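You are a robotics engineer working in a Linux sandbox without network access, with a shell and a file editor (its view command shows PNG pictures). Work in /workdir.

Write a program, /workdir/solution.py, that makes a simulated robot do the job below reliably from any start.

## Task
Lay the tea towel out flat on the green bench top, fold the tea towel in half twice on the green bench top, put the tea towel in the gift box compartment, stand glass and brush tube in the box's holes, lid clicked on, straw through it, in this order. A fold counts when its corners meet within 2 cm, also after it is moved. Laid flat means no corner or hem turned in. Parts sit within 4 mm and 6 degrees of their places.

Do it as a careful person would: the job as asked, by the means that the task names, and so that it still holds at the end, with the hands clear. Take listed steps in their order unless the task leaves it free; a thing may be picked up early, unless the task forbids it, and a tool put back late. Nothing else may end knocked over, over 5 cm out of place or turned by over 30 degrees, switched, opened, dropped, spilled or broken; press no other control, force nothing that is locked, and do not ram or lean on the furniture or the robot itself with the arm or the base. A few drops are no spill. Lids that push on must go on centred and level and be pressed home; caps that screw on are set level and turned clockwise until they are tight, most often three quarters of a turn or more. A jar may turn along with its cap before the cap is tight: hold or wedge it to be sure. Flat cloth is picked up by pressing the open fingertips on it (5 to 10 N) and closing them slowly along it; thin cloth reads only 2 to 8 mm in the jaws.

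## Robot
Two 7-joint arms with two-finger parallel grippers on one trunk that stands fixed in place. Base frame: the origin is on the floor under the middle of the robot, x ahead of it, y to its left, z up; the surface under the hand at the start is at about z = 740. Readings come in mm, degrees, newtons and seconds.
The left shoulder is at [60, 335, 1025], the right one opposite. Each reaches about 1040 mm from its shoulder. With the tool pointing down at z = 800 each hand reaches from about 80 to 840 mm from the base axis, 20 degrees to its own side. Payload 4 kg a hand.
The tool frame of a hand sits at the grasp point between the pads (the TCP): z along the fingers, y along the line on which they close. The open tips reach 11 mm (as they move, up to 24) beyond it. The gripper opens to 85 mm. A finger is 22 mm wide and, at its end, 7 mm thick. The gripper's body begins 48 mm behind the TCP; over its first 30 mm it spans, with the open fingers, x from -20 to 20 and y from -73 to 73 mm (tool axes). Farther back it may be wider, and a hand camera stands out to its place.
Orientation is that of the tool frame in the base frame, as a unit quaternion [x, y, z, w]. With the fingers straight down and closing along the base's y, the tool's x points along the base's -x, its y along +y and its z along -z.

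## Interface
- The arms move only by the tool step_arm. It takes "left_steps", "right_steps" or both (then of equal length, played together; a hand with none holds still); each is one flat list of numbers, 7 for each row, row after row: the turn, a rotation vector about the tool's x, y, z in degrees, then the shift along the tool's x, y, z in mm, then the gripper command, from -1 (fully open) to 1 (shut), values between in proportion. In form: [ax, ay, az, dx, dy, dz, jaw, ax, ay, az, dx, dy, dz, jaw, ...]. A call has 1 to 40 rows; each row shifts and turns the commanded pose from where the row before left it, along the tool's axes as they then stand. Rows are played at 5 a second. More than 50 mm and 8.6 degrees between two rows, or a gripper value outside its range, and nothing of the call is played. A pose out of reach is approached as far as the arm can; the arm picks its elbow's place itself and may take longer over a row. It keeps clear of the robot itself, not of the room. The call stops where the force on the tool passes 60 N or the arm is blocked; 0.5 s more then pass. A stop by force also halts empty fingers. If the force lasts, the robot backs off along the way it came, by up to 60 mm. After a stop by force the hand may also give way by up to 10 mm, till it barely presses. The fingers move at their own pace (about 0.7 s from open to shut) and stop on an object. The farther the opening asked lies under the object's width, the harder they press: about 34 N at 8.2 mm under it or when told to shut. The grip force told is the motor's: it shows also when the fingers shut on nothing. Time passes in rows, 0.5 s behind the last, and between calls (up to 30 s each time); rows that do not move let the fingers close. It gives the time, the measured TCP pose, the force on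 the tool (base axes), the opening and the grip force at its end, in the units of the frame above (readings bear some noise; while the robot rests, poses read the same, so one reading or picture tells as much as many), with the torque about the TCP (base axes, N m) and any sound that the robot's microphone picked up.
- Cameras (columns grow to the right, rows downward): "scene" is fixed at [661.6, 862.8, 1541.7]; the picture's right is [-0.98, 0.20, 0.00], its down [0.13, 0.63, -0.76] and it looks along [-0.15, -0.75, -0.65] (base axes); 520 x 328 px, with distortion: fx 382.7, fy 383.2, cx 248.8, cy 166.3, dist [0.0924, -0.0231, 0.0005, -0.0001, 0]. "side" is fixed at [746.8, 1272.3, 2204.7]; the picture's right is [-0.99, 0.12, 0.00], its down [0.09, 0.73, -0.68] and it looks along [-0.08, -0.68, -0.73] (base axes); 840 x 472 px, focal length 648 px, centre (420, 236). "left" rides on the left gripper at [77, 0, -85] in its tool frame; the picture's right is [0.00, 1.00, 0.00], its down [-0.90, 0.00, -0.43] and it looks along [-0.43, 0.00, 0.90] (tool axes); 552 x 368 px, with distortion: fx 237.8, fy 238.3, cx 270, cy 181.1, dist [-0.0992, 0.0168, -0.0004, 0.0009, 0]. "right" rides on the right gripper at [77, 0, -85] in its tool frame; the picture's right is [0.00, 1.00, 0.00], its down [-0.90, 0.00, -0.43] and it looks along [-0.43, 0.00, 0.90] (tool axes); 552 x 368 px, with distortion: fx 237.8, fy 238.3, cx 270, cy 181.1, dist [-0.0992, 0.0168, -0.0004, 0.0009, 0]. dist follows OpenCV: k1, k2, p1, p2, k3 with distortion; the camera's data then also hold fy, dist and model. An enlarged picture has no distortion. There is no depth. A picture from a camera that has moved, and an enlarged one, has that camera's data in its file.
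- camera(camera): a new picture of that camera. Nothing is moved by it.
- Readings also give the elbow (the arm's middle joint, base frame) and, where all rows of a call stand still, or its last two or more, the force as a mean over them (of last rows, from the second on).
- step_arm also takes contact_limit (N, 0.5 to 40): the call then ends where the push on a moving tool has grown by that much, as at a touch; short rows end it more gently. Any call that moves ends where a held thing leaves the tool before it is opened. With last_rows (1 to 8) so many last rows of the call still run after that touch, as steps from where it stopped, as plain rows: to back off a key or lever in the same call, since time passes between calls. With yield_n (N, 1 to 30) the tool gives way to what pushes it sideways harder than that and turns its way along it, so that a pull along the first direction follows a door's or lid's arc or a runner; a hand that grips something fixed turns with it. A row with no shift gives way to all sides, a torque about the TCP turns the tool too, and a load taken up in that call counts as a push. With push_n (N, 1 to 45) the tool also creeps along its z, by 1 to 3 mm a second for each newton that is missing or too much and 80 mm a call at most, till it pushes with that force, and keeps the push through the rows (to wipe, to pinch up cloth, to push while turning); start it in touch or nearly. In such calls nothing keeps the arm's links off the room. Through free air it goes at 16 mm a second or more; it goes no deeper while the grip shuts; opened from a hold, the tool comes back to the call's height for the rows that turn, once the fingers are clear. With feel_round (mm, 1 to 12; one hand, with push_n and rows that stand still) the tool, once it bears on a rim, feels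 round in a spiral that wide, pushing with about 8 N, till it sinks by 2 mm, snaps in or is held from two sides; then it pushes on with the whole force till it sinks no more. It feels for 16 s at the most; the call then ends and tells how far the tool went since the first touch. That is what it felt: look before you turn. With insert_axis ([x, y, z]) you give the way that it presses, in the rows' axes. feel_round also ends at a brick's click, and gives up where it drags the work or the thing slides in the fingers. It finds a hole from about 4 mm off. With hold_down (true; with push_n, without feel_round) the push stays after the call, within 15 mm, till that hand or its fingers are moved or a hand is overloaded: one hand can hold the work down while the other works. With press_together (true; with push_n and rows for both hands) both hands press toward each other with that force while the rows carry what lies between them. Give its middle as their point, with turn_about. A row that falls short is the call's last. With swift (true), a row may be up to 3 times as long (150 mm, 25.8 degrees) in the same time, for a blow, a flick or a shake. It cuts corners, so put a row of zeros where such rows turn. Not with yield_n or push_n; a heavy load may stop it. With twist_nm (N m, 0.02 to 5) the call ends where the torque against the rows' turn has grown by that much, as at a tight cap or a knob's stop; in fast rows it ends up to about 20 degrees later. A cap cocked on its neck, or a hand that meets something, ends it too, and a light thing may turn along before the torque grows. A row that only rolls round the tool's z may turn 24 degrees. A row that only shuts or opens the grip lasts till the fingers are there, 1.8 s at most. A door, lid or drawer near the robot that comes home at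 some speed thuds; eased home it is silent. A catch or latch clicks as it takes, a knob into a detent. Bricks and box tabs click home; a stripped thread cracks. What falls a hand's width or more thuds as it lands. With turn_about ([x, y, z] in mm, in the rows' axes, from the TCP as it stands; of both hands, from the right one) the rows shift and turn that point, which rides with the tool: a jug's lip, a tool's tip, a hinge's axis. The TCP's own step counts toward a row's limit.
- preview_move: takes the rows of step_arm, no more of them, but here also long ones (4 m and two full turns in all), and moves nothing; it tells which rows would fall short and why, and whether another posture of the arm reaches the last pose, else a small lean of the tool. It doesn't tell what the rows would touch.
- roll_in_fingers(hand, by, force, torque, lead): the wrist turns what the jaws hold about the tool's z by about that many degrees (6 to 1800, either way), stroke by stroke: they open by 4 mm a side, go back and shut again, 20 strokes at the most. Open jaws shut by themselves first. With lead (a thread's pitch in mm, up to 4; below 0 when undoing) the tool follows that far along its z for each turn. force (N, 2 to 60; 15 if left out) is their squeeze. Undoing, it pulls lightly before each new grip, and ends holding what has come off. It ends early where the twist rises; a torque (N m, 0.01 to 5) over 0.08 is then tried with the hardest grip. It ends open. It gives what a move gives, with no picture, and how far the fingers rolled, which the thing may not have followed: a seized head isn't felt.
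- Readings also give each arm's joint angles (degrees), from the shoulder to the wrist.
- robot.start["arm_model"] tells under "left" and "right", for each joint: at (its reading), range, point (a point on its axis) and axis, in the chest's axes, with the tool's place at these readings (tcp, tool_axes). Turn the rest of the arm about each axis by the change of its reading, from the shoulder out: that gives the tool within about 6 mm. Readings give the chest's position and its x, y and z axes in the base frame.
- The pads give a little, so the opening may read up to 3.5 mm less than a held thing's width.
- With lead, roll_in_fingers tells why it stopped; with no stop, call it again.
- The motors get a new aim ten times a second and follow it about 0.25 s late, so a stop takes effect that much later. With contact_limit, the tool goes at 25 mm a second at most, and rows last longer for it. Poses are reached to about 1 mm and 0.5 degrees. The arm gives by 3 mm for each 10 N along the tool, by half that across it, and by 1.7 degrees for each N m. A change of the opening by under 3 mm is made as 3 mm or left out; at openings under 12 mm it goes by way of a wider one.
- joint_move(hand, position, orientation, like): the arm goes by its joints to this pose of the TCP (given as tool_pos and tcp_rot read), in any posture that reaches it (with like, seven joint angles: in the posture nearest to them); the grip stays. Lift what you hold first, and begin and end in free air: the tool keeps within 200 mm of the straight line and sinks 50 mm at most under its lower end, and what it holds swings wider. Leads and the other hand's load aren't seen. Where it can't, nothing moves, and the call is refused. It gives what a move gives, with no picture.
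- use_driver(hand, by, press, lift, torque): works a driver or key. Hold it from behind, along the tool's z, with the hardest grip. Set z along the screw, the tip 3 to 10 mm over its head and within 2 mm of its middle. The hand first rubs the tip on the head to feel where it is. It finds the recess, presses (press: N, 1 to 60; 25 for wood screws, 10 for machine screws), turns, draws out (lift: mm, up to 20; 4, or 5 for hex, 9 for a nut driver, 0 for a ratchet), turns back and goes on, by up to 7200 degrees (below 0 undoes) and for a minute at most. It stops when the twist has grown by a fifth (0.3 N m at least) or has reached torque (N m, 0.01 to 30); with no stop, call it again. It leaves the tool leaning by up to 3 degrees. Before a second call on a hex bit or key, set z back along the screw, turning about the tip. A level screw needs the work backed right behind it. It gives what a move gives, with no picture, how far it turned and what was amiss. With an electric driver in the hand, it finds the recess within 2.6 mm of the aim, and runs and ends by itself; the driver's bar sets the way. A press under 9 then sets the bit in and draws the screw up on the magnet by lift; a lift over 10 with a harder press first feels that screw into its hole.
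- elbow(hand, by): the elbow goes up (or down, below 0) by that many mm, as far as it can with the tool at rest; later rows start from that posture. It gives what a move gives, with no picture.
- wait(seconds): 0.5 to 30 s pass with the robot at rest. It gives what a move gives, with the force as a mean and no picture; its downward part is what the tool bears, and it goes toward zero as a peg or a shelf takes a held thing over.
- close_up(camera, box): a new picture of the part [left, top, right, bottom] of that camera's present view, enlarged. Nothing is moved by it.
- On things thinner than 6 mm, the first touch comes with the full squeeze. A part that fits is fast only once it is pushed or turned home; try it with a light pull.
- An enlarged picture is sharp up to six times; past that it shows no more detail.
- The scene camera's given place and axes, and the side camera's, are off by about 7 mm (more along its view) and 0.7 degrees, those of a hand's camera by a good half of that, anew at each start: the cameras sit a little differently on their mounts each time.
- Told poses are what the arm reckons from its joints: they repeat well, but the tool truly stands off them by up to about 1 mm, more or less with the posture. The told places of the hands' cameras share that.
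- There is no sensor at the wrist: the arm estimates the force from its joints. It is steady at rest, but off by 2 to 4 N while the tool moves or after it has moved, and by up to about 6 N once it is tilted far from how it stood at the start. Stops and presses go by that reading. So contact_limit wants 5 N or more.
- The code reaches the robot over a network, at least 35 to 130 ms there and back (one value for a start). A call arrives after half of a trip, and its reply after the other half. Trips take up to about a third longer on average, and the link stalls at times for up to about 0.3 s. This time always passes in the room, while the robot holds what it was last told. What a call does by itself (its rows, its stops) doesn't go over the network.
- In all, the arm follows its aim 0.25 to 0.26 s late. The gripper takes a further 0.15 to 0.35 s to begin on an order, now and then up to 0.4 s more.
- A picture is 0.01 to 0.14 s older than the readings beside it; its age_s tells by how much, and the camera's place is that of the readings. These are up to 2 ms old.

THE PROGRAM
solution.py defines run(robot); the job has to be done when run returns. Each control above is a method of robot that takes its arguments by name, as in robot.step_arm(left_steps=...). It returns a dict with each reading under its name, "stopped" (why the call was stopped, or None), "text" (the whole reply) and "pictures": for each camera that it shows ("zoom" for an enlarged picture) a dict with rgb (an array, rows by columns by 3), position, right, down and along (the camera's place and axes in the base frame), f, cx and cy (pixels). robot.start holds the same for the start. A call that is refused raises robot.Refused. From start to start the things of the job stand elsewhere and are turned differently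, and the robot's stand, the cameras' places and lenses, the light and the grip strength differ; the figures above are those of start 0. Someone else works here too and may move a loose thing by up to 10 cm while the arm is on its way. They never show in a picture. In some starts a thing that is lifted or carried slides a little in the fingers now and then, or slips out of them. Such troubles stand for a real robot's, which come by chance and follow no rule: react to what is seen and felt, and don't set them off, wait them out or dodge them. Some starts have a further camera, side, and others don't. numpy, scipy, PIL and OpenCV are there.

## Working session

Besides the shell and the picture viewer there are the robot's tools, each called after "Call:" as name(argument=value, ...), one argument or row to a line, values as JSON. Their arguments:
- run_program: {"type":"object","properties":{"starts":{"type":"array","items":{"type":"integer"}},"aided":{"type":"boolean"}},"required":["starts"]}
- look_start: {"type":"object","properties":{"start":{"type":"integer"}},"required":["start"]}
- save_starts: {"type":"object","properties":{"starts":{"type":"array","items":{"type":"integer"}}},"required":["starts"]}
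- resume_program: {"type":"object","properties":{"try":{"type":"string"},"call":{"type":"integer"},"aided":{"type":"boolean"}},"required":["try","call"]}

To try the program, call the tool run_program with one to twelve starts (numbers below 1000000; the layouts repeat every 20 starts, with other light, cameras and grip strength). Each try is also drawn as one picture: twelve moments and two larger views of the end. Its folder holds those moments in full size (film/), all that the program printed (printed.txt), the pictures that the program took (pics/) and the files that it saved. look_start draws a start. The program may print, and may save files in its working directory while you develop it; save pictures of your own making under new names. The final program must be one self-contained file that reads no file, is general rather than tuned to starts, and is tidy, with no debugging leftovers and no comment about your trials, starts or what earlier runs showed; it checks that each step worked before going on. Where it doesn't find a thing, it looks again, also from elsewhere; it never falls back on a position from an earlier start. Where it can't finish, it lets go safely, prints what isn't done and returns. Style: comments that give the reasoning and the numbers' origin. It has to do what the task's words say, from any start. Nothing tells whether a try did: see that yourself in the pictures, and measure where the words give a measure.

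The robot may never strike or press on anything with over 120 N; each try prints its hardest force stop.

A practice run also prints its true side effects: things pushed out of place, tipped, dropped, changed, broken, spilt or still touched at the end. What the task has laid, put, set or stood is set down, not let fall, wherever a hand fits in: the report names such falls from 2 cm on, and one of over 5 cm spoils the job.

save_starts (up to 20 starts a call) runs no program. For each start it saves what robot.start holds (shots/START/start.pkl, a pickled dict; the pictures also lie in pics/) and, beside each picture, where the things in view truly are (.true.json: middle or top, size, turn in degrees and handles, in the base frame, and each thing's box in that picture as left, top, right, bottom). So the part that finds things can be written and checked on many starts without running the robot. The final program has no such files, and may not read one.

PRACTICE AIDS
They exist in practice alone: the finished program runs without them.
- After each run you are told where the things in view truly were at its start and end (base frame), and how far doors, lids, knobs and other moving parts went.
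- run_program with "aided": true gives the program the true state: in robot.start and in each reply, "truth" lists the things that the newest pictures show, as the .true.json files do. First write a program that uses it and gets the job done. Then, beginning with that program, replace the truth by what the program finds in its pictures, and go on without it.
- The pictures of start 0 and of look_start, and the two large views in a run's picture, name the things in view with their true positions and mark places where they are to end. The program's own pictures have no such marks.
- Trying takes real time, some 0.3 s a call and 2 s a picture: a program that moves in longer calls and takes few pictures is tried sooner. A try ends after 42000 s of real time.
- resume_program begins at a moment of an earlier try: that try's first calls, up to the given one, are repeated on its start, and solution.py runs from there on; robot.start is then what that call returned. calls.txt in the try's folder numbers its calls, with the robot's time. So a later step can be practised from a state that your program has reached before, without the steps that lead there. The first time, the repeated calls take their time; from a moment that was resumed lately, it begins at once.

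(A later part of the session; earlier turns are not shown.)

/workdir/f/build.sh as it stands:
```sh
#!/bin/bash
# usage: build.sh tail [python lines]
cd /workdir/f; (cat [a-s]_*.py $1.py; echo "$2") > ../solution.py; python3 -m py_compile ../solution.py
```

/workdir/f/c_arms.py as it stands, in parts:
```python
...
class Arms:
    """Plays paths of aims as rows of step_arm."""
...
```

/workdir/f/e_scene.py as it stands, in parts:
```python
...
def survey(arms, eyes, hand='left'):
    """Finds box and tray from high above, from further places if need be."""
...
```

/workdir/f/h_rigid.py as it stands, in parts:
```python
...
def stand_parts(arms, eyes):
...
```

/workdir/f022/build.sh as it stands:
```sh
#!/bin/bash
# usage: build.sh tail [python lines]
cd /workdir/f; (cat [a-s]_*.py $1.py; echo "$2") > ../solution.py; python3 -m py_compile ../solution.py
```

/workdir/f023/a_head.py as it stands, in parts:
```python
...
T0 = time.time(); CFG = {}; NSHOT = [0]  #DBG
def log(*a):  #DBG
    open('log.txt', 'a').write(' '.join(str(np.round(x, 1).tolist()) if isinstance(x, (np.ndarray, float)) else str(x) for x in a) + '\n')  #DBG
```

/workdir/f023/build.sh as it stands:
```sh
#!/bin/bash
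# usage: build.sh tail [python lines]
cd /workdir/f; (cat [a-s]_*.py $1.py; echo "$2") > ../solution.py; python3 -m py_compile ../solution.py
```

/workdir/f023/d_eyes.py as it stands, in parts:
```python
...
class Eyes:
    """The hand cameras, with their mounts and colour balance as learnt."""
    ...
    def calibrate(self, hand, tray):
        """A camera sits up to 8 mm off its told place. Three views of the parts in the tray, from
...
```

```bash
cd /workdir; cat f/t_rigid.py; cp -r f f027; cat > f/t_rigid.py <<'E'
def run(robot):
    try:
        arms = Arms(robot); eyes = Eyes(arms)
        box, tray = survey(arms, eyes)
        log('CAL', eyes.calibrate('left', tray.centre))
        stand_parts(arms, eyes)
        log('DONE', arms.state['time_s'], 'real', round(time.time() - T0))
    except Exception: log('LOST', traceback.format_exc())
E
f/build.sh t_rigid
```

```text
def run(robot):
    try:
        arms = Arms(robot); eyes = Eyes(arms)
        box, tray = survey(arms, eyes)
        eyes.calibrate('left', tray.centre)
        stand_parts(arms, eyes)
        log('DONE', arms.state['time_s'], 'real', round(time.time() - T0))
    except Exception: log('LOST', traceback.format_exc())
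```

Call:
run_program(
  starts=[300,302,303,304,305,306,307,309,310,312,314,315],
  aided=true,
)

```text
start 300: the program ran to its end; ended at 38 s after 25 calls; force stops 0; side effects: none; picture: runs/028_start300/film.png
truly, at the start (base frame, mm): tea towel middle [381.0, 438.0, 765.0], its own corners [[478.0, 547.0, 762.0], [465.0, 467.0, 747.0], [316.0, 411.0, 777.0], [357.0, 493.0, 779.0]], 17% lying open; green bench top top [630.0, 230.0, 740.0], turned 90.0 degrees; gift box compartment top [529.0, -76.0, 744.0], turned -94.0 degrees; gift box middle [531.0, -40.0, 760.0], turned -94.0 degrees; gift glass middle [297.0, -28.0, 801.0], turned 91.0 degrees; short steel straw middle [298.0, -98.0, 822.0], turned 91.0 degrees; green brush tube middle [299.0, -154.0, 801.0], turned 91.0 degrees; dark gift lid middle [295.0, 54.0, 753.0], turned 91.0 degrees; narrow parts tray middle [297.0, -46.0, 754.0], turned -89.0 degrees
truly, at the end (base frame, mm): tea towel middle [381.0, 438.0, 765.0], its own corners [[478.0, 547.0, 762.0], [465.0, 467.0, 747.0], [316.0, 411.0, 777.0], [357.0, 493.0, 779.0]], 17% lying open; green bench top top [630.0, 230.0, 740.0], turned 90.0 degrees; gift box compartment top [529.0, -76.0, 744.0], turned -94.0 degrees; gift box middle [531.0, -40.0, 760.0], turned -94.0 degrees; gift glass middle [297.0, -27.0, 801.0], turned 93.0 degrees; short steel straw middle [298.0, -98.0, 822.0], turned 91.0 degrees; green brush tube middle [299.0, -154.0, 801.0], turned 91.0 degrees; dark gift lid middle [295.0, 54.0, 753.0], turned 91.0 degrees; narrow parts tray middle [297.0, -46.0, 754.0], turned -89.0 degrees

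start 302: the program ran to its end; ended at 129 s after 90 calls; force stops 0; side effects: none; picture: runs/028_start302/film.png
truly, at the start (base frame, mm): tea towel middle [440.0, 440.0, 765.0], its own corners [[537.0, 543.0, 748.0], [520.0, 448.0, 742.0], [348.0, 357.0, 741.0], [416.0, 488.0, 788.0]], 19% lying open; green bench top top [630.0, 280.0, 740.0], turned 90.0 degrees; gift box compartment top [649.0, 102.0, 744.0], turned 43.0 degrees; gift box middle [623.0, 77.0, 760.0], turned 43.0 degrees; gift glass middle [305.0, 35.0, 801.0], turned 87.0 degrees; short steel straw middle [301.0, -35.0, 822.0], turned 87.0 degrees; green brush tube middle [299.0, -91.0, 801.0], turned 87.0 degrees; dark gift lid middle [309.0, 117.0, 753.0], turned 87.0 degrees; narrow parts tray middle [304.0, 17.0, 754.0], turned -93.0 degrees
truly, at the end (base frame, mm): tea towel middle [440.0, 440.0, 765.0], its own corners [[537.0, 543.0, 748.0], [520.0, 448.0, 742.0], [348.0, 357.0, 741.0], [416.0, 488.0, 788.0]], 19% lying open; green bench top top [630.0, 280.0, 740.0], turned 90.0 degrees; gift box compartment top [650.0, 101.0, 744.0], turned 43.0 degrees; gift box middle [623.0, 77.0, 760.0], turned 43.0 degrees; gift glass middle [609.0, -67.0, 800.0], turned 102.0 degrees; short steel straw middle [609.0, -68.0, 826.0], turned 102.0 degrees; green brush tube middle [554.0, -9.0, 800.0], turned 100.0 degrees; dark gift lid middle [609.0, -67.0, 855.0], turned 102.0 degrees; narrow parts tray middle [304.0, 17.0, 754.0], turned -93.0 degrees

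start 303: the program ran to its end; ended at 132 s after 91 calls; force stops 0; side effects: none; picture: runs/028_start303/film.png
truly, at the start (base frame, mm): tea towel middle [375.0, 412.0, 762.0], its own corners [[497.0, 489.0, 753.0], [481.0, 415.0, 741.0], [270.0, 330.0, 741.0], [430.0, 448.0, 788.0]], 24% lying open; green bench top top [630.0, 230.0, 740.0], turned 90.0 degrees; gift box compartment top [601.0, 103.0, 744.0], turned 103.0 degrees; gift box middle [609.0, 68.0, 760.0], turned 103.0 degrees; gift glass middle [291.0, -44.0, 801.0], turned 90.0 degrees; short steel straw middle [291.0, -114.0, 822.0], turned 90.0 degrees; green brush tube middle [291.0, -170.0, 801.0], turned 90.0 degrees; dark gift lid middle [291.0, 38.0, 753.0], turned 90.0 degrees; narrow parts tray middle [291.0, -62.0, 754.0], turned -90.0 degrees
truly, at the end (base frame, mm): tea towel middle [375.0, 412.0, 762.0], its own corners [[497.0, 489.0, 753.0], [481.0, 415.0, 741.0], [270.0, 330.0, 741.0], [430.0, 448.0, 788.0]], 24% lying open; green bench top top [630.0, 230.0, 740.0], turned 90.0 degrees; gift box compartment top [601.0, 103.0, 744.0], turned 103.0 degrees; gift box middle [609.0, 68.0, 760.0], turned 103.0 degrees; gift glass middle [726.0, -18.0, 800.0], turned 152.0 degrees; short steel straw middle [725.0, -19.0, 826.0], turned 152.0 degrees; green brush tube middle [648.0, -36.0, 800.0], turned 115.0 degrees; dark gift lid middle [726.0, -18.0, 855.0], turned 152.0 degrees; narrow parts tray middle [291.0, -62.0, 754.0], turned -90.0 degrees

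start 304: the program ran to its end; ended at 117 s after 85 calls; force stops 0; side effects: none; picture: runs/028_start304/film.png
truly, at the start (base frame, mm): tea towel middle [502.0, 482.0, 760.0], its own corners [[609.0, 583.0, 765.0], [577.0, 494.0, 743.0], [408.0, 396.0, 741.0], [581.0, 525.0, 775.0]], 22% lying open; green bench top top [680.0, 280.0, 740.0], turned 90.0 degrees; gift box compartment top [653.0, -5.0, 744.0], turned -71.0 degrees; gift box middle [641.0, 29.0, 760.0], turned -71.0 degrees; gift glass middle [366.0, -46.0, 801.0], turned 89.0 degrees; short steel straw middle [365.0, -117.0, 822.0], turned 89.0 degrees; green brush tube middle [364.0, -172.0, 801.0], turned 89.0 degrees; dark gift lid middle [368.0, 35.0, 753.0], turned 89.0 degrees; narrow parts tray middle [366.0, -64.0, 754.0], turned -91.0 degrees
truly, at the end (base frame, mm): tea towel middle [502.0, 482.0, 760.0], its own corners [[609.0, 583.0, 765.0], [577.0, 494.0, 743.0], [408.0, 396.0, 741.0], [581.0, 525.0, 775.0]], 22% lying open; green bench top top [680.0, 280.0, 740.0], turned 90.0 degrees; gift box compartment top [654.0, -5.0, 744.0], turned -71.0 degrees; gift box middle [642.0, 29.0, 760.0], turned -71.0 degrees; gift glass middle [517.0, 102.0, 800.0], turned 100.0 degrees; short steel straw middle [517.0, 102.0, 826.0], turned 100.0 degrees; green brush tube middle [591.0, 127.0, 800.0], turned 100.0 degrees; dark gift lid middle [517.0, 102.0, 857.0], turned 98.0 degrees; narrow parts tray middle [366.0, -65.0, 754.0], turned -91.0 degrees

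start 305: the program ran to its end; ended at 127 s after 89 calls; force stops 0; side effects: none; picture: runs/028_start305/film.png
truly, at the start (base frame, mm): tea towel middle [401.0, 485.0, 760.0], its own corners [[481.0, 603.0, 755.0], [504.0, 536.0, 747.0], [357.0, 334.0, 741.0], [393.0, 563.0, 741.0]], 23% lying open; green bench top top [630.0, 280.0, 740.0], turned 90.0 degrees; gift box compartment top [575.0, -30.0, 744.0], turned -92.0 degrees; gift box middle [576.0, 6.0, 760.0], turned -92.0 degrees; gift glass middle [306.0, -34.0, 801.0], turned 86.0 degrees; short steel straw middle [301.0, -104.0, 822.0], turned 86.0 degrees; green brush tube middle [297.0, -160.0, 801.0], turned 86.0 degrees; dark gift lid middle [312.0, 47.0, 753.0], turned 86.0 degrees; narrow parts tray middle [305.0, -52.0, 754.0], turned -94.0 degrees
truly, at the end (base frame, mm): tea towel middle [401.0, 485.0, 760.0], its own corners [[481.0, 603.0, 755.0], [504.0, 536.0, 747.0], [357.0, 334.0, 741.0], [393.0, 563.0, 741.0]], 23% lying open; green bench top top [630.0, 280.0, 740.0], turned 90.0 degrees; gift box compartment top [575.0, -30.0, 744.0], turned -92.0 degrees; gift box middle [576.0, 6.0, 760.0], turned -92.0 degrees; gift glass middle [487.0, 120.0, 800.0], turned 100.0 degrees; short steel straw middle [487.0, 121.0, 827.0], turned 100.0 degrees; green brush tube middle [566.0, 117.0, 800.0], turned 100.0 degrees; dark gift lid middle [487.0, 120.0, 857.0], turned 100.0 degrees; narrow parts tray middle [305.0, -52.0, 754.0], turned -94.0 degrees

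start 306: the program ran to its end; ended at 110 s after 84 calls; force stops 0; side effects: none; picture: runs/028_start306/film.png
truly, at the start (base frame, mm): tea towel middle [412.0, 457.0, 762.0], its own corners [[502.0, 554.0, 743.0], [498.0, 468.0, 741.0], [312.0, 367.0, 741.0], [459.0, 485.0, 771.0]], 22% lying open; green bench top top [630.0, 280.0, 740.0], turned 90.0 degrees; gift box compartment top [581.0, 8.0, 744.0], turned -64.0 degrees; gift box middle [565.0, 40.0, 760.0], turned -64.0 degrees; gift glass middle [302.0, -25.0, 801.0], turned 91.0 degrees; short steel straw middle [303.0, -95.0, 822.0], turned 91.0 degrees; green brush tube middle [303.0, -151.0, 801.0], turned 91.0 degrees; dark gift lid middle [301.0, 57.0, 753.0], turned 91.0 degrees; narrow parts tray middle [302.0, -43.0, 754.0], turned -89.0 degrees
truly, at the end (base frame, mm): tea towel middle [412.0, 457.0, 762.0], its own corners [[502.0, 554.0, 743.0], [498.0, 468.0, 741.0], [312.0, 367.0, 741.0], [459.0, 485.0, 771.0]], 22% lying open; green bench top top [630.0, 280.0, 740.0], turned 90.0 degrees; gift box compartment top [582.0, 9.0, 744.0], turned -64.0 degrees; gift box middle [566.0, 41.0, 760.0], turned -64.0 degrees; gift glass middle [433.0, 98.0, 800.0], turned 100.0 degrees; short steel straw middle [434.0, 98.0, 826.0], turned 101.0 degrees; green brush tube middle [505.0, 134.0, 800.0], turned 101.0 degrees; dark gift lid middle [433.0, 98.0, 855.0], turned 100.0 degrees; narrow parts tray middle [302.0, -43.0, 754.0], turned -90.0 degrees

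start 307: the program ran to its end; ended at 131 s after 90 calls; force stops 0; side effects: none; picture: runs/028_start307/film.png
truly, at the start (base frame, mm): tea towel middle [439.0, 398.0, 762.0], its own corners [[551.0, 497.0, 757.0], [521.0, 409.0, 741.0], [362.0, 295.0, 741.0], [399.0, 457.0, 781.0]], 20% lying open; green bench top top [630.0, 230.0, 740.0], turned 90.0 degrees; gift box compartment top [587.0, -70.0, 744.0], turned -82.0 degrees; gift box middle [582.0, -35.0, 760.0], turned -82.0 degrees; gift glass middle [300.0, -33.0, 801.0], turned 89.0 degrees; short steel straw middle [299.0, -103.0, 822.0], turned 89.0 degrees; green brush tube middle [297.0, -159.0, 801.0], turned 89.0 degrees; dark gift lid middle [302.0, 49.0, 753.0], turned 89.0 degrees; narrow parts tray middle [300.0, -51.0, 754.0], turned -91.0 degrees
truly, at the end (base frame, mm): tea towel middle [439.0, 398.0, 762.0], its own corners [[551.0, 497.0, 757.0], [521.0, 409.0, 741.0], [362.0, 295.0, 741.0], [399.0, 457.0, 781.0]], 20% lying open; green bench top top [630.0, 230.0, 740.0], turned 90.0 degrees; gift box compartment top [588.0, -71.0, 744.0], turned -82.0 degrees; gift box middle [583.0, -35.0, 760.0], turned -82.0 degrees; gift glass middle [475.0, 60.0, 800.0], turned 101.0 degrees; short steel straw middle [475.0, 60.0, 826.0], turned 101.0 degrees; green brush tube middle [554.0, 72.0, 800.0], turned 100.0 degrees; dark gift lid middle [475.0, 60.0, 855.0], turned 101.0 degrees; narrow parts tray middle [300.0, -51.0, 754.0], turned -91.0 degrees

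start 309: the program ran to its end; ended at 111 s after 82 calls; force stops 0; side effects: none; picture: runs/028_start309/film.png
truly, at the start (base frame, mm): tea towel middle [489.0, 417.0, 761.0], its own corners [[629.0, 481.0, 751.0], [611.0, 406.0, 741.0], [372.0, 345.0, 741.0], [468.0, 497.0, 754.0]], 23% lying open; green bench top top [630.0, 230.0, 740.0], turned 90.0 degrees; gift box compartment top [547.0, 77.0, 744.0], turned 93.0 degrees; gift box middle [549.0, 41.0, 760.0], turned 93.0 degrees; gift glass middle [324.0, -96.0, 801.0], turned 90.0 degrees; short steel straw middle [325.0, -166.0, 822.0], turned 90.0 degrees; green brush tube middle [325.0, -222.0, 801.0], turned 90.0 degrees; dark gift lid middle [324.0, -14.0, 753.0], turned 90.0 degrees; narrow parts tray middle [324.0, -114.0, 754.0], turned -90.0 degrees
truly, at the end (base frame, mm): tea towel middle [489.0, 417.0, 761.0], its own corners [[629.0, 481.0, 751.0], [611.0, 406.0, 741.0], [372.0, 345.0, 741.0], [468.0, 497.0, 754.0]], 23% lying open; green bench top top [630.0, 230.0, 740.0], turned 90.0 degrees; gift box compartment top [547.0, 77.0, 744.0], turned 93.0 degrees; gift box middle [549.0, 41.0, 760.0], turned 93.0 degrees; gift glass middle [651.0, -63.0, 800.0], turned 129.0 degrees; short steel straw middle [651.0, -64.0, 826.0], turned 129.0 degrees; green brush tube middle [571.0, -68.0, 800.0], turned 100.0 degrees; dark gift lid middle [651.0, -63.0, 857.0], turned 127.0 degrees; narrow parts tray middle [324.0, -114.0, 754.0], turned -90.0 degrees

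start 310: the program ran to its end; ended at 126 s after 89 calls; force stops 0; side effects: none; picture: runs/028_start310/film.png
truly, at the start (base frame, mm): tea towel middle [372.0, 376.0, 764.0], its own corners [[433.0, 502.0, 755.0], [477.0, 387.0, 741.0], [287.0, 290.0, 741.0], [412.0, 370.0, 763.0]], 21% lying open; green bench top top [630.0, 230.0, 740.0], turned 90.0 degrees; gift box compartment top [537.0, -181.0, 744.0], turned -94.0 degrees; gift box middle [539.0, -145.0, 760.0], turned -94.0 degrees; gift glass middle [303.0, -32.0, 801.0], turned 92.0 degrees; short steel straw middle [305.0, -102.0, 822.0], turned 92.0 degrees; green brush tube middle [307.0, -158.0, 801.0], turned 92.0 degrees; dark gift lid middle [300.0, 50.0, 753.0], turned 92.0 degrees; narrow parts tray middle [303.0, -50.0, 754.0], turned -88.0 degrees
truly, at the end (base frame, mm): tea towel middle [372.0, 376.0, 764.0], its own corners [[433.0, 502.0, 755.0], [477.0, 387.0, 741.0], [287.0, 290.0, 741.0], [412.0, 370.0, 763.0]], 21% lying open; green bench top top [630.0, 230.0, 740.0], turned 90.0 degrees; gift box compartment top [537.0, -180.0, 744.0], turned -94.0 degrees; gift box middle [540.0, -144.0, 760.0], turned -94.0 degrees; gift glass middle [453.0, -27.0, 800.0], turned 100.0 degrees; short steel straw middle [453.0, -29.0, 826.0], turned 100.0 degrees; green brush tube middle [533.0, -33.0, 800.0], turned 100.0 degrees; dark gift lid middle [453.0, -28.0, 857.0], turned 100.0 degrees; narrow parts tray middle [303.0, -50.0, 754.0], turned -88.0 degrees

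start 312: the program ran to its end; ended at 109 s after 84 calls; force stops 0; side effects: none; picture: runs/028_start312/film.png
truly, at the start (base frame, mm): tea towel middle [459.0, 380.0, 762.0], its own corners [[592.0, 455.0, 757.0], [560.0, 375.0, 743.0], [359.0, 328.0, 741.0], [433.0, 436.0, 763.0]], 23% lying open; green bench top top [630.0, 230.0, 740.0], turned 90.0 degrees; gift box compartment top [568.0, -44.0, 744.0], turned -72.0 degrees; gift box middle [557.0, -10.0, 760.0], turned -72.0 degrees; gift glass middle [297.0, -73.0, 801.0], turned 92.0 degrees; short steel straw middle [299.0, -143.0, 822.0], turned 92.0 degrees; green brush tube middle [302.0, -199.0, 801.0], turned 92.0 degrees; dark gift lid middle [293.0, 9.0, 753.0], turned 92.0 degrees; narrow parts tray middle [297.0, -91.0, 754.0], turned -88.0 degrees
truly, at the end (base frame, mm): tea towel middle [459.0, 380.0, 762.0], its own corners [[592.0, 455.0, 757.0], [560.0, 375.0, 743.0], [359.0, 328.0, 741.0], [433.0, 436.0, 763.0]], 23% lying open; green bench top top [630.0, 230.0, 740.0], turned 90.0 degrees; gift box compartment top [569.0, -44.0, 744.0], turned -72.0 degrees; gift box middle [558.0, -9.0, 760.0], turned -72.0 degrees; gift glass middle [435.0, 67.0, 800.0], turned 109.0 degrees; short steel straw middle [436.0, 67.0, 826.0], turned 99.0 degrees; green brush tube middle [511.0, 91.0, 800.0], turned 112.0 degrees; dark gift lid middle [435.0, 67.0, 857.0], turned 101.0 degrees; narrow parts tray middle [297.0, -91.0, 754.0], turned -88.0 degrees

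start 314: the program ran to its end; ended at 119 s after 84 calls; force stops 0; side effects: none; picture: runs/028_start314/film.png
truly, at the start (base frame, mm): tea towel middle [418.0, 414.0, 763.0], its own corners [[509.0, 533.0, 757.0], [511.0, 452.0, 741.0], [336.0, 317.0, 741.0], [471.0, 474.0, 782.0]], 22% lying open; green bench top top [630.0, 230.0, 740.0], turned 90.0 degrees; gift box compartment top [565.0, 40.0, 744.0], turned 114.0 degrees; gift box middle [580.0, 7.0, 760.0], turned 114.0 degrees; gift glass middle [306.0, -44.0, 801.0], turned 96.0 degrees; short steel straw middle [313.0, -114.0, 822.0], turned 96.0 degrees; green brush tube middle [319.0, -169.0, 801.0], turned 96.0 degrees; dark gift lid middle [297.0, 37.0, 753.0], turned 96.0 degrees; narrow parts tray middle [308.0, -62.0, 754.0], turned -84.0 degrees
truly, at the end (base frame, mm): tea towel middle [418.0, 414.0, 763.0], its own corners [[509.0, 533.0, 757.0], [511.0, 452.0, 741.0], [336.0, 317.0, 741.0], [471.0, 474.0, 782.0]], 22% lying open; green bench top top [630.0, 230.0, 740.0], turned 90.0 degrees; gift box compartment top [565.0, 40.0, 744.0], turned 114.0 degrees; gift box middle [580.0, 8.0, 760.0], turned 114.0 degrees; gift glass middle [713.0, -53.0, 800.0], turned 149.0 degrees; short steel straw middle [713.0, -53.0, 826.0], turned 149.0 degrees; green brush tube middle [640.0, -86.0, 800.0], turned 128.0 degrees; dark gift lid middle [713.0, -52.0, 857.0], turned 149.0 degrees; narrow parts tray middle [307.0, -62.0, 754.0], turned -84.0 degrees

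start 315: the program ran to its end; ended at 101 s after 72 calls; force stops 0; side effects: none; picture: runs/028_start315/film.png
truly, at the start (base frame, mm): tea towel middle [411.0, 395.0, 761.0], its own corners [[540.0, 489.0, 760.0], [531.0, 405.0, 741.0], [334.0, 366.0, 741.0], [347.0, 464.0, 744.0]], 24% lying open; green bench top top [630.0, 230.0, 740.0], turned 90.0 degrees; gift box compartment top [587.0, 130.0, 744.0], turned 92.0 degrees; gift box middle [588.0, 94.0, 760.0], turned 92.0 degrees; gift glass middle [339.0, -64.0, 801.0], turned 90.0 degrees; short steel straw middle [340.0, -134.0, 822.0], turned 90.0 degrees; green brush tube middle [340.0, -190.0, 801.0], turned 90.0 degrees; dark gift lid middle [339.0, 18.0, 753.0], turned 90.0 degrees; narrow parts tray middle [339.0, -82.0, 754.0], turned -90.0 degrees
truly, at the end (base frame, mm): tea towel middle [411.0, 395.0, 761.0], its own corners [[540.0, 489.0, 760.0], [531.0, 405.0, 741.0], [334.0, 366.0, 741.0], [347.0, 464.0, 744.0]], 24% lying open; green bench top top [630.0, 230.0, 740.0], turned 90.0 degrees; gift box compartment top [587.0, 130.0, 744.0], turned 92.0 degrees; gift box middle [588.0, 94.0, 760.0], turned 92.0 degrees; gift glass middle [687.0, -13.0, 800.0], turned 140.0 degrees; short steel straw middle [340.0, -134.0, 822.0], turned 90.0 degrees; green brush tube middle [607.0, -16.0, 800.0], turned 100.0 degrees; dark gift lid middle [687.0, -13.0, 855.0], turned 138.0 degrees; narrow parts tray middle [340.0, -82.0, 754.0], turned -90.0 degrees
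```

```bash
cd /workdir; cat runs/028_start300/log.txt | cut -c1-250; echo; tail -32 runs/028_start315/log.txt | cut -c1-250; for s in 302 303 304 305 306 307 309 310 312 314; do echo == $s; grep "snap\|click\|press\|touch\|CHECK lid\|LID\|felt\|CHECK the lid\|DONE\|CAL" runs/028_start$s/log.txt | cut -c1-170; done
```

```text
survey box [530.2, -72.4] -94.4 tray [297.5, -42.2] -88.9 true [[529.0, -76.0, -94.0]]
calib left [-1.31, 2.2, -0.01, 0.08, 0.07, -1.83] 9 worst 0.4 [[3.1, 2.8], [-3.9, 2.0], [-0.3, 2.5]]
CAL True
survey box [524.1, -70.0] -95.8 tray [298.5, -34.0] -90.7 true [[529.0, -76.0, -94.0], [297.0, -46.0, -89.0]]
pick the glass [296.8, -26.8] [1.8, 0.7, 857.3] [[297.0, -28.0]]
  grip 55.9 33.8 [0.4, 0.1, 1.4] [17, 33, -34, 127, 1, 5, 44]
  STOP stopped in row 5 (left hand): the held thing left the tool; the commanded pose is now the measured one
set the glass [443.8, 78.4] moved [-1.0, -5.5] z 766.7 [-29, 29, -50, 117, -1, 31, 66]
LOST Traceback (most recent call last):
  File "solution.py", line 1455, in run
    stand_parts(arms, eyes)
    ~~~~~~~~~~~^^^^^^^^^^^^
  File "solution.py", line 1439, in stand_parts
    glass = stand(arms, eyes, GLASS_PART, tray, box.big)
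  File "solution.py", line 1390, in stand
    place = set_in(arms, eyes, part, near)
  File "solution.py", line 1368, in set_in
    foot = foot_in_hand(arms, eyes, part)
  File "solution.py", line 1320, in foot_in_hand
    raise Failed(part.top.name + ' slipped out of the fingers')
<run_path>.Failed: the glass slipped out of the fingers


pick the brush tube [339.7, -189.5] [-0.3, -0.5, 858.4] [[340.0, -190.0]]
  grip 20.4 34.9 [-2.4, 0.4, 0.6] [37, 42, -25, 97, 6, 21, 30]
set the brush tube [605.3, -14.3] moved [1.2, -0.6] z 761.5 [0, 37, -31, 71, -3, 60, 57]
  in hand [1.1, 0.4, 0.0] w 20.4 [([0.8, -1.0, 0.5], 0)]
  in hand [1.4, 0.1, 0.0] w 20.4 [([1.1, -0.8, 0.0], 0)]
  lowered [605.8, -15.6, 744.0] to 740.0 [-4.1, 0.5, 4.9]
CHECK the brush tube [0.3, -0.8] 857.0 [([606.0, -16.0, 800.0], 0)]
pick the lid [338.3, 18.4] [0.0, -0.6, 762.7] [[339.0, 18.0]]
  grip 54.8 34.8 [-0.4, 1.5, 1.5] [8, 43, -32, 128, -5, 0, 64]
set the lid [686.7, -12.2] moved [0.1, 0.1] z 855.3 [18, 38, -7, 85, -5, 31, 22]
  in hand [1.2, 0.4, 0.3] w 54.8 [([2.3, -0.3, 1.2], 0)]
  in hand [1.2, 0.2, 0.4] w 54.8 [([1.2, -0.5, 0.7], 0)]
  lowered [686.2, -13.0, 847.1] to 844.0 [-2.6, 0.5, 4.2]
CHECK the lid [0.4, -0.3] 864.7 [([688.0, -13.0, 857.0], 0)]
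  touch [1.0, -0.0, 864.2] [-2.2, 2.2, 4.5] [15.7, -8.7]
  TEXT heard: snap
  press 15 [1.9, -0.9, 863.5] [-3.7, 3.1, 15.3]
  SHORT [('left', array([688.2, -12.6, 926. ]), array([689., -14., 940., 151.,  16.,  -9.,  26.]), [29.7, 49.3, 2.7, 54.9, -2.3, 58.6, 1.6])]
LOST Traceback (most recent call last):
  File "solution.py", line 1455, in run
    stand_parts(arms, eyes)
    ~~~~~~~~~~~^^^^^^^^^^^^
  File "solution.py", line 1445, in stand_parts
    press_lid(arms, eyes, glass)
    ~~~~~~~~~^^^^^^^^^^^^^^^^^^^
  File "solution.py", line 1433, in press_lid
    arms.move(left=at(LID_ON.z + 50), speed=20)
    ~~~~~~~~~^^^^^^^^^^^^^^^^^^^^^^^^^^^^^^^^^^
  File "solution.py", line 308, in move
    raise Failed(stop)
<run_path>.Failed: the arm does not reach its aim

== 302
CAL True
CHECK the lid [-0.2, 0.2] 866.1 [([609.0, -67.0, 857.0], 0)]
  touch [0.4, -0.4, 865.5] [-0.8, 2.0, 2.3] [8.9, -6.5]
  TEXT heard: snap
  press 15 [0.6, -1.2, 864.3] [-2.1, 2.9, 15.5]
CHECK lid [0.5, -0.3] 865.0 [847.0, 864.0]
LID True
DONE 129.0 real 547
== 303
CAL True
CHECK the lid [0.1, -0.6] 864.9 [([726.0, -18.0, 857.0], 0)]
  touch [0.0, -0.4, 865.9] [1.2, 2.4, 3.0] [21.6, -11.5]
  TEXT heard: snap
  press 15 [2.2, -1.2, 865.0] [-2.3, 1.6, 15.7]
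CHECK lid [0.2, 0.2] 863.8 [847.0, 864.0]
LID True
DONE 132.2 real 538
== 304
CAL True
CHECK the lid [-0.2, 0.3] 865.6 [([517.0, 102.0, 857.0], 0)]
  TEXT heard: snap
  touch [0.1, 0.5, 865.4] [-0.8, 1.1, 2.3] [0.0, 0.0]
CHECK lid [0.3, -0.2] 865.6 [848.0, 865.0]
LID True
DONE 116.5 real 511
== 305
CAL True
CHECK the lid [0.5, 0.3] 867.1 [([487.0, 120.0, 857.0], 0)]
  TEXT heard: snap
  touch [-0.2, -0.0, 865.7] [0.3, -0.8, 0.8] [0.0, 0.0]
CHECK lid [0.0, -0.1] 867.0 [848.0, 865.0]
LID True
DONE 127.2 real 498
== 306
CAL True
  TEXT heard: snap
CHECK the lid [0.7, -0.2] 864.7 [([433.0, 98.0, 855.0], 0)]
LID True
DONE 110.2 real 459
== 307
CAL True
CHECK the lid [0.6, -0.1] 864.2 [([475.0, 60.0, 857.0], 0)]
  touch [0.2, 0.1, 865.8] [-1.7, 2.2, 0.6] [0.0, 0.0]
  TEXT heard: snap
  press 15 [0.4, -0.5, 864.5] [-3.5, 3.0, 13.8]
CHECK lid [0.1, -0.1] 863.0 [847.0, 864.0]
LID True
DONE 130.5 real 523
== 309
CAL True
  TEXT the left tool went since the first touch: [-0.3, -0.2, -23.8]
  felt [-0.0, -0.4, 743.6] [1.5, -0.6, 0.7]
  TEXT heard: snap
CHECK the lid [0.6, -0.0] 866.5 [([651.0, -63.0, 857.0], 0)]
LID True
DONE 111.0 real 541
== 310
CAL True
CHECK the lid [-0.2, -0.1] 866.2 [([453.0, -27.0, 857.0], 0)]
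  TEXT heard: snap
  touch [1.1, -0.9, 865.3] [0.3, 0.0, 1.0] [0.0, 0.0]
CHECK lid [0.3, -0.0] 866.1 [848.0, 865.0]
LID True
DONE 126.4 real 606
== 312
CAL True
  TEXT heard: snap
CHECK the lid [-0.2, 0.9] 865.7 [([435.0, 67.0, 857.0], 0)]
LID True
DONE 109.4 real 558
== 314
CAL True
  TEXT heard: snap
CHECK the lid [-0.2, 0.2] 866.3 [([713.0, -52.0, 857.0], 0)]
LID True
DONE 119.0 real 569
```

```bash
cd /workdir; grep -h "^calib" runs/02[378]*/log.txt | cut -c1-140 | python3 -c "
import sys,re,numpy as np
for l in sys.stdin:
    m=re.match(r'calib (\w+) (\[.*?\]) (\d+) worst ([\d.]+) (\[\[.*\]\])',l)
    if m and float(m[4])<0.8:
        e=np.array(eval(m[5])); 
        if len(e)==3: print(m[1],m[2],m[3],m[4],'roll err %.2f'%np.degrees((e[0,0]-e[1,0])/208),'shift',e.mean(0).round(1))
" | sort -k13 -n | awk 'NR%2==0'; ls runs/028_start300
```

```text
left [-0.37, 5.62, 1.94, 0.15, 0.26, 0.03] 8 0.3 roll err 0.11 shift [0.2 0.1]
left [-1.25, -4.65, -6.67, 0.64, 0.37, 0.02] 9 0.3 roll err 0.52 shift [-0.7 -0.4]
left [-1.29, 1.48, -4.53, 0.03, -0.26, -0.1] 9 0.4 roll err -0.14 shift [0.8 1.1]
left [-1.5, 5.17, 2.01, 0.21, 0.08, -0.08] 8 0.4 roll err 0.14 shift [0.4 0.4]
left [-3.27, -1.11, -1.0, -0.09, 0.02, 0.03] 9 0.3 roll err 0.14 shift [ 0.3 -1.5]
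left [-3.38, -0.55, 3.44, 0.01, 0.46, 0.1] 9 0.3 roll err -0.08 shift [-0.6  0.9]
left [0.31, -0.17, -3.66, 0.1, 0.39, 0.01] 9 0.3 roll err 0.19 shift [ 0.4 -0.5]
left [0.44, -1.21, -4.31, -0.22, 0.19, -0.02] 9 0.3 roll err 0.11 shift [-0.   0.4]
left [0.69, 2.24, -7.49, -0.01, 0.18, 0.04] 9 0.3 roll err -0.22 shift [-0.3 -0.3]
left [0.71, 0.44, 0.83, -0.08, 0.32, 0.03] 9 0.3 roll err -0.17 shift [0.4 0. ]
left [0.93, -0.28, 0.33, 0.39, 0.39, 0.04] 9 0.3 roll err 0.19 shift [0.9 0.2]
left [1.17, 5.14, 4.3, -0.4, 0.14, -0.01] 9 0.4 roll err -0.03 shift [ 1.1 -0.9]
left [2.27, -0.31, 0.76, -0.2, 0.22, 0.02] 9 0.3 roll err -0.39 shift [-0.2 -0.9]
left [2.7, -1.43, 2.23, -0.0, 0.01, 1.06] 8 0.5 roll err -1.10 shift [ 0.3 -0.1]
left [2.82, 1.45, -2.12, 0.03, 0.33, -0.03] 9 0.4 roll err 0.03 shift [1.4 1. ]
left [3.36, 1.04, -3.22, 0.09, 0.07, 1.32] 9 0.4 roll err -1.32 shift [1.3 0.2]
left [4.53, -1.14, 0.93, 0.18, 0.5, -0.02] 9 0.4 roll err -0.19 shift [-1.2 -0.9]
left [5.97, 3.02, 1.3, 0.1, -0.1, -0.04] 8 0.3 roll err 0.14 shift [ 0.6 -0.1]
right [-0.15, -2.03, -4.24, -0.53, -0.09, -0.01] 9 0.3 roll err -0.44 shift [-0.1 -0.5]
right [-1.14, -2.44, 4.06, -0.13, 0.1, 0.0] 9 0.3 roll err -0.19 shift [-0.2 -0.1]
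right [-1.24, -0.8, -2.93, 0.05, 0.27, 0.21] 9 0.4 roll err -0.25 shift [-0.8  1.1]
right [-1.74, -2.62, -1.13, 0.01, 0.19, -0.01] 9 0.4 roll err 0.08 shift [ 1.2 -0.2]
right [-2.16, -1.47, -3.88, -0.05, -0.04, -0.03] 9 0.4 roll err 0.72 shift [ 0.6 -0.2]
right [-4.81, -2.83, 0.79, 0.06, 0.07, -0.02] 9 0.4 roll err 0.00 shift [-0.2  0.7]
right [0.05, 0.6, -1.59, 0.13, 0.16, 0.06] 9 0.3 roll err 0.14 shift [-0.1 -0.3]
right [0.32, 0.44, -1.74, 0.15, 0.26, 0.04] 9 0.3 roll err 0.14 shift [-0.2  0.1]
right [0.95, -1.77, -8.53, -0.45, -0.12, 0.1] 9 0.4 roll err -0.19 shift [0.3 1. ]
right [2.37, 4.3, 1.4, -0.23, -0.34, -0.16] 9 0.4 roll err 0.19 shift [ 0.3 -0.2]
right [3.47, 3.01, 4.92, 0.13, 0.25, -0.07] 9 0.4 roll err -0.11 shift [-0.9 -0.2]
right [5.24, -0.58, 0.15, 0.2, 0.08, -0.04] 9 0.4 roll err 0.25 shift [-0.5  0.4]
calls.txt
film
film.png
log.txt
pics
printed.txt
s01_survey.pkl
s01_survey.png
s02_insert.pkl
s02_insert.png
s03_survey.pkl
s03_survey.png
s04_calib.pkl
s04_calib.png
s05_calib.pkl
s05_calib.png
s06_calib.pkl
s06_calib.png
s07_survey.pkl
s07_survey.png
s08_insert.pkl
s08_insert.png
s09_survey.pkl
s09_survey.png
s10_down.pkl
s10_down.png
s11_over.pkl
s11_over.png
s12_place.pkl
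s12_place.png
solution.py
```

```bash
cd /workdir; for s in 0 1 2 4 7 9 11 12 14 16; do grep "^FOLD1\|^FOLD2\|^BOX\|^FAILED" runs/027_start$s/log.txt | cut -c1-140 | sed "s/^/$s /"; done; grep -h "^FOLD1" runs/02[56]*/log.txt
```

```text
0 FOLD1 15 446 155 [434, 149, 443, 149] patches [618, 546] [[0.0, -4.0, -2.0], [1.0, 4.0, 2.0]]
0 FOLD2 219 151 patch 573 ['max', 8, 'xy', 8, [[4, 0, 3], [1, 0, 1], [-1, -1, 6], [-4, 0, 4]]]
0 BOX ['max', 15, 'xy', 14, [[-4, -5, 9], [-1, -7, 11], [1, 7, 5], [5, 4, 7]]]
0 FAILED the towel does not lie flat ['lay_flat']
1 FOLD1 35 442 153 [432, 146, 441, 147] patches [607, 580] [[-1.0, -5.0, -1.0], [2.0, 4.0, 2.0]]
1 FOLD2 216 152 patch 618 ['max', 15, 'xy', 9, [[4, -2, 2], [2, -2, 1], [-2, 2, 15], [-4, 2, 7]]]
1 BOX ['max', 21, 'xy', 13, [[3, 5, 7], [1, 7, 5], [-2, -6, 21], [-1, -5, 11]]]
1 FOLD1 15 448 154 [444, 135, 438, 146] patches [760, 573] [[-9.0, 1.0, -9.0], [0.0, 0.0, 3.0]]
1 FOLD2 218 158 patch 0 ['max', 31, 'xy', 21, [[-3, 1, 6], [-12, 2, 23], [9, -1, 1], [7, -1, 3]]]
1 BOX ['max', 35, 'xy', 27, [[-2, -5, 12], [-4, -16, 27], [2, 11, 5], [4, 9, 9]]]
2 FOLD1 35 447 154 [437, 146, 447, 149] patches [537, 531] [[-2.0, 0.0, -12.0], [11.0, 15.0, 16.0]]
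2 FOLD2 217 150 patch 625 ['max', 17, 'xy', 16, [[-1, 1, 17], [-6, -8, 4], [5, 3, 2], [2, 4, 1]]]
2 BOX ['max', 10, 'xy', 9, [[2, -2, 13], [5, -1, 11], [-4, 2, 11], [-4, 0, 8]]]
2 FAILED the arm does not reach its aim ['lay_flat', 'open_up', 'take', 'pinch', 'hover', 'move']
4 FOLD1 15 446 155 [435, 146, 444, 147] patches [672, 596] [[-2.0, -3.0, -4.0], [2.0, 8.0, 2.0]]
4 FOLD2 217 151 patch 636 ['max', 16, 'xy', 12, [[5, 0, 9], [3, 4, 3], [-1, -1, 18], [-6, -4, 14]]]
4 BOX ['max', 12, 'xy', 12, [[-3, -4, 7], [1, -4, 9], [-3, 7, 5], [4, 2, 7]]]
4 FAILED the towel does not lie flat ['lay_flat']
7 FOLD1 35 443 156 [431, 146, 441, 147] patches [526, 526] [[0.0, -4.0, -2.0], [3.0, 9.0, 11.0]]
7 FOLD2 217 151 patch 627 ['max', 9, 'xy', 9, [[-2, 0, 5], [-4, 0, 4], [5, 0, 2], [1, 0, 1]]]
7 BOX ['max', 14, 'xy', 12, [[-2, 7, 6], [4, 4, 10], [-2, -5, 11], [1, -5, 12]]]
7 FAILED the towel does not lie flat ['lay_flat']
9 FOLD1 35 444 154 [429, 143, 441, 143] patches [614, 573] [[-2.0, -5.0, -1.0], [-2.0, 4.0, 1.0]]
9 FOLD2 219 152 patch 560 ['max', 14, 'xy', 13, [[5, -4, 2], [1, -1, 1], [-2, 1, 5], [-5, 5, 5]]]
9 BOX ['max', 23, 'xy', 20, [[-6, -10, 16], [3, -6, 17], [-2, 10, 5], [4, 6, 7]]]
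9 FOLD1 15 441 157 [426, 143, 438, 146] patches [472, 454] [[-2.0, -5.0, -2.0], [0.0, 1.0, 2.0]]
9 FOLD2 218 167 patch 0 ['max', 24, 'xy', 21, [[6, -8, 1], [6, -8, 3], [-6, 7, 7], [-6, 10, 13]]]
9 BOX ['max', 41, 'xy', 34, [[22, -3, 25], [-3, -16, 33], [-11, 7, 6], [-7, 13, 5]]]
11 FOLD1 35 442 152 [437, 143, 438, 147] patches [504, 456] [[2.0, 7.0, 10.0], [3.0, -6.0, 0.0]]
11 FOLD2 217 153 patch 686 ['max', 10, 'xy', 10, [[-2, 0, 8], [-4, 2, 3], [6, 0, 2], [0, -2, 1]]]
11 BOX ['max', 16, 'xy', 15, [[-4, 6, 7], [4, 5, 11], [-4, -5, 11], [4, -7, 12]]]
11 FAILED the towel does not lie flat ['lay_flat']
12 FOLD1 15 447 156 [432, 144, 444, 146] patches [663, 580] [[-1.0, -7.0, -3.0], [-1.0, 7.0, 2.0]]
12 FOLD2 220 153 patch 708 ['max', 17, 'xy', 16, [[8, 1, 3], [2, 3, 1], [-4, -2, 14], [-8, -1, 6]]]
12 BOX ['max', 15, 'xy', 15, [[-6, -4, 8], [2, -4, 16], [-2, 4, 5], [6, 4, 7]]]
12 FOLD1 35 449 155 [437, 146, 444, 147] patches [549, 526] [[0.0, -3.0, -3.0], [0.0, 3.0, 6.0]]
12 FOLD2 220 153 patch 735 ['max', 13, 'xy', 13, [[-6, 1, 12], [-5, 1, 6], [7, -1, 9], [3, 0, 6]]]
12 BOX ['max', 16, 'xy', 15, [[1, 8, 5], [3, 3, 7], [-5, -3, 7], [0, -7, 9]]]
14 FOLD1 15 444 155 [439, 144, 439, 149] patches [616, 549] [[-1.0, 4.0, 2.0], [4.0, -1.0, -3.0]]
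14 FOLD2 217 151 patch 627 ['max', 9, 'xy', 9, [[5, 0, 3], [2, 1, 1], [-3, 0, 8], [-4, 0, 5]]]
14 BOX ['max', 15, 'xy', 14, [[-4, -6, 8], [0, -6, 11], [0, 8, 5], [4, 4, 7]]]
14 FOLD1 35 447 152 [438, 146, 446, 150] patches [501, 573] [[1.0, -2.0, -12.0], [3.0, 7.0, 3.0]]
14 FOLD2 219 152 patch 636 ['max', 12, 'xy', 11, [[-1, 3, 11], [-6, 1, 8], [5, -1, 9], [3, -2, 1]]]
14 BOX ['max', 26, 'xy', 21, [[-4, 10, 5], [2, 4, 8], [-4, -6, 11], [6, -8, 19]]]
16 FOLD1 15 444 157 [429, 146, 443, 149] patches [623, 596] [[-2.0, 2.0, -7.0], [0.0, 0.0, 2.0]]
16 FOLD2 219 152 patch 720 ['max', 9, 'xy', 7, [[1, -4, 5], [-4, -1, 6], [2, 3, 1], [2, 3, 3]]]
16 BOX ['max', 13, 'xy', 10, [[0, -1, 9], [5, 4, 8], [-2, -3, 17], [-3, -1, 11]]]
```

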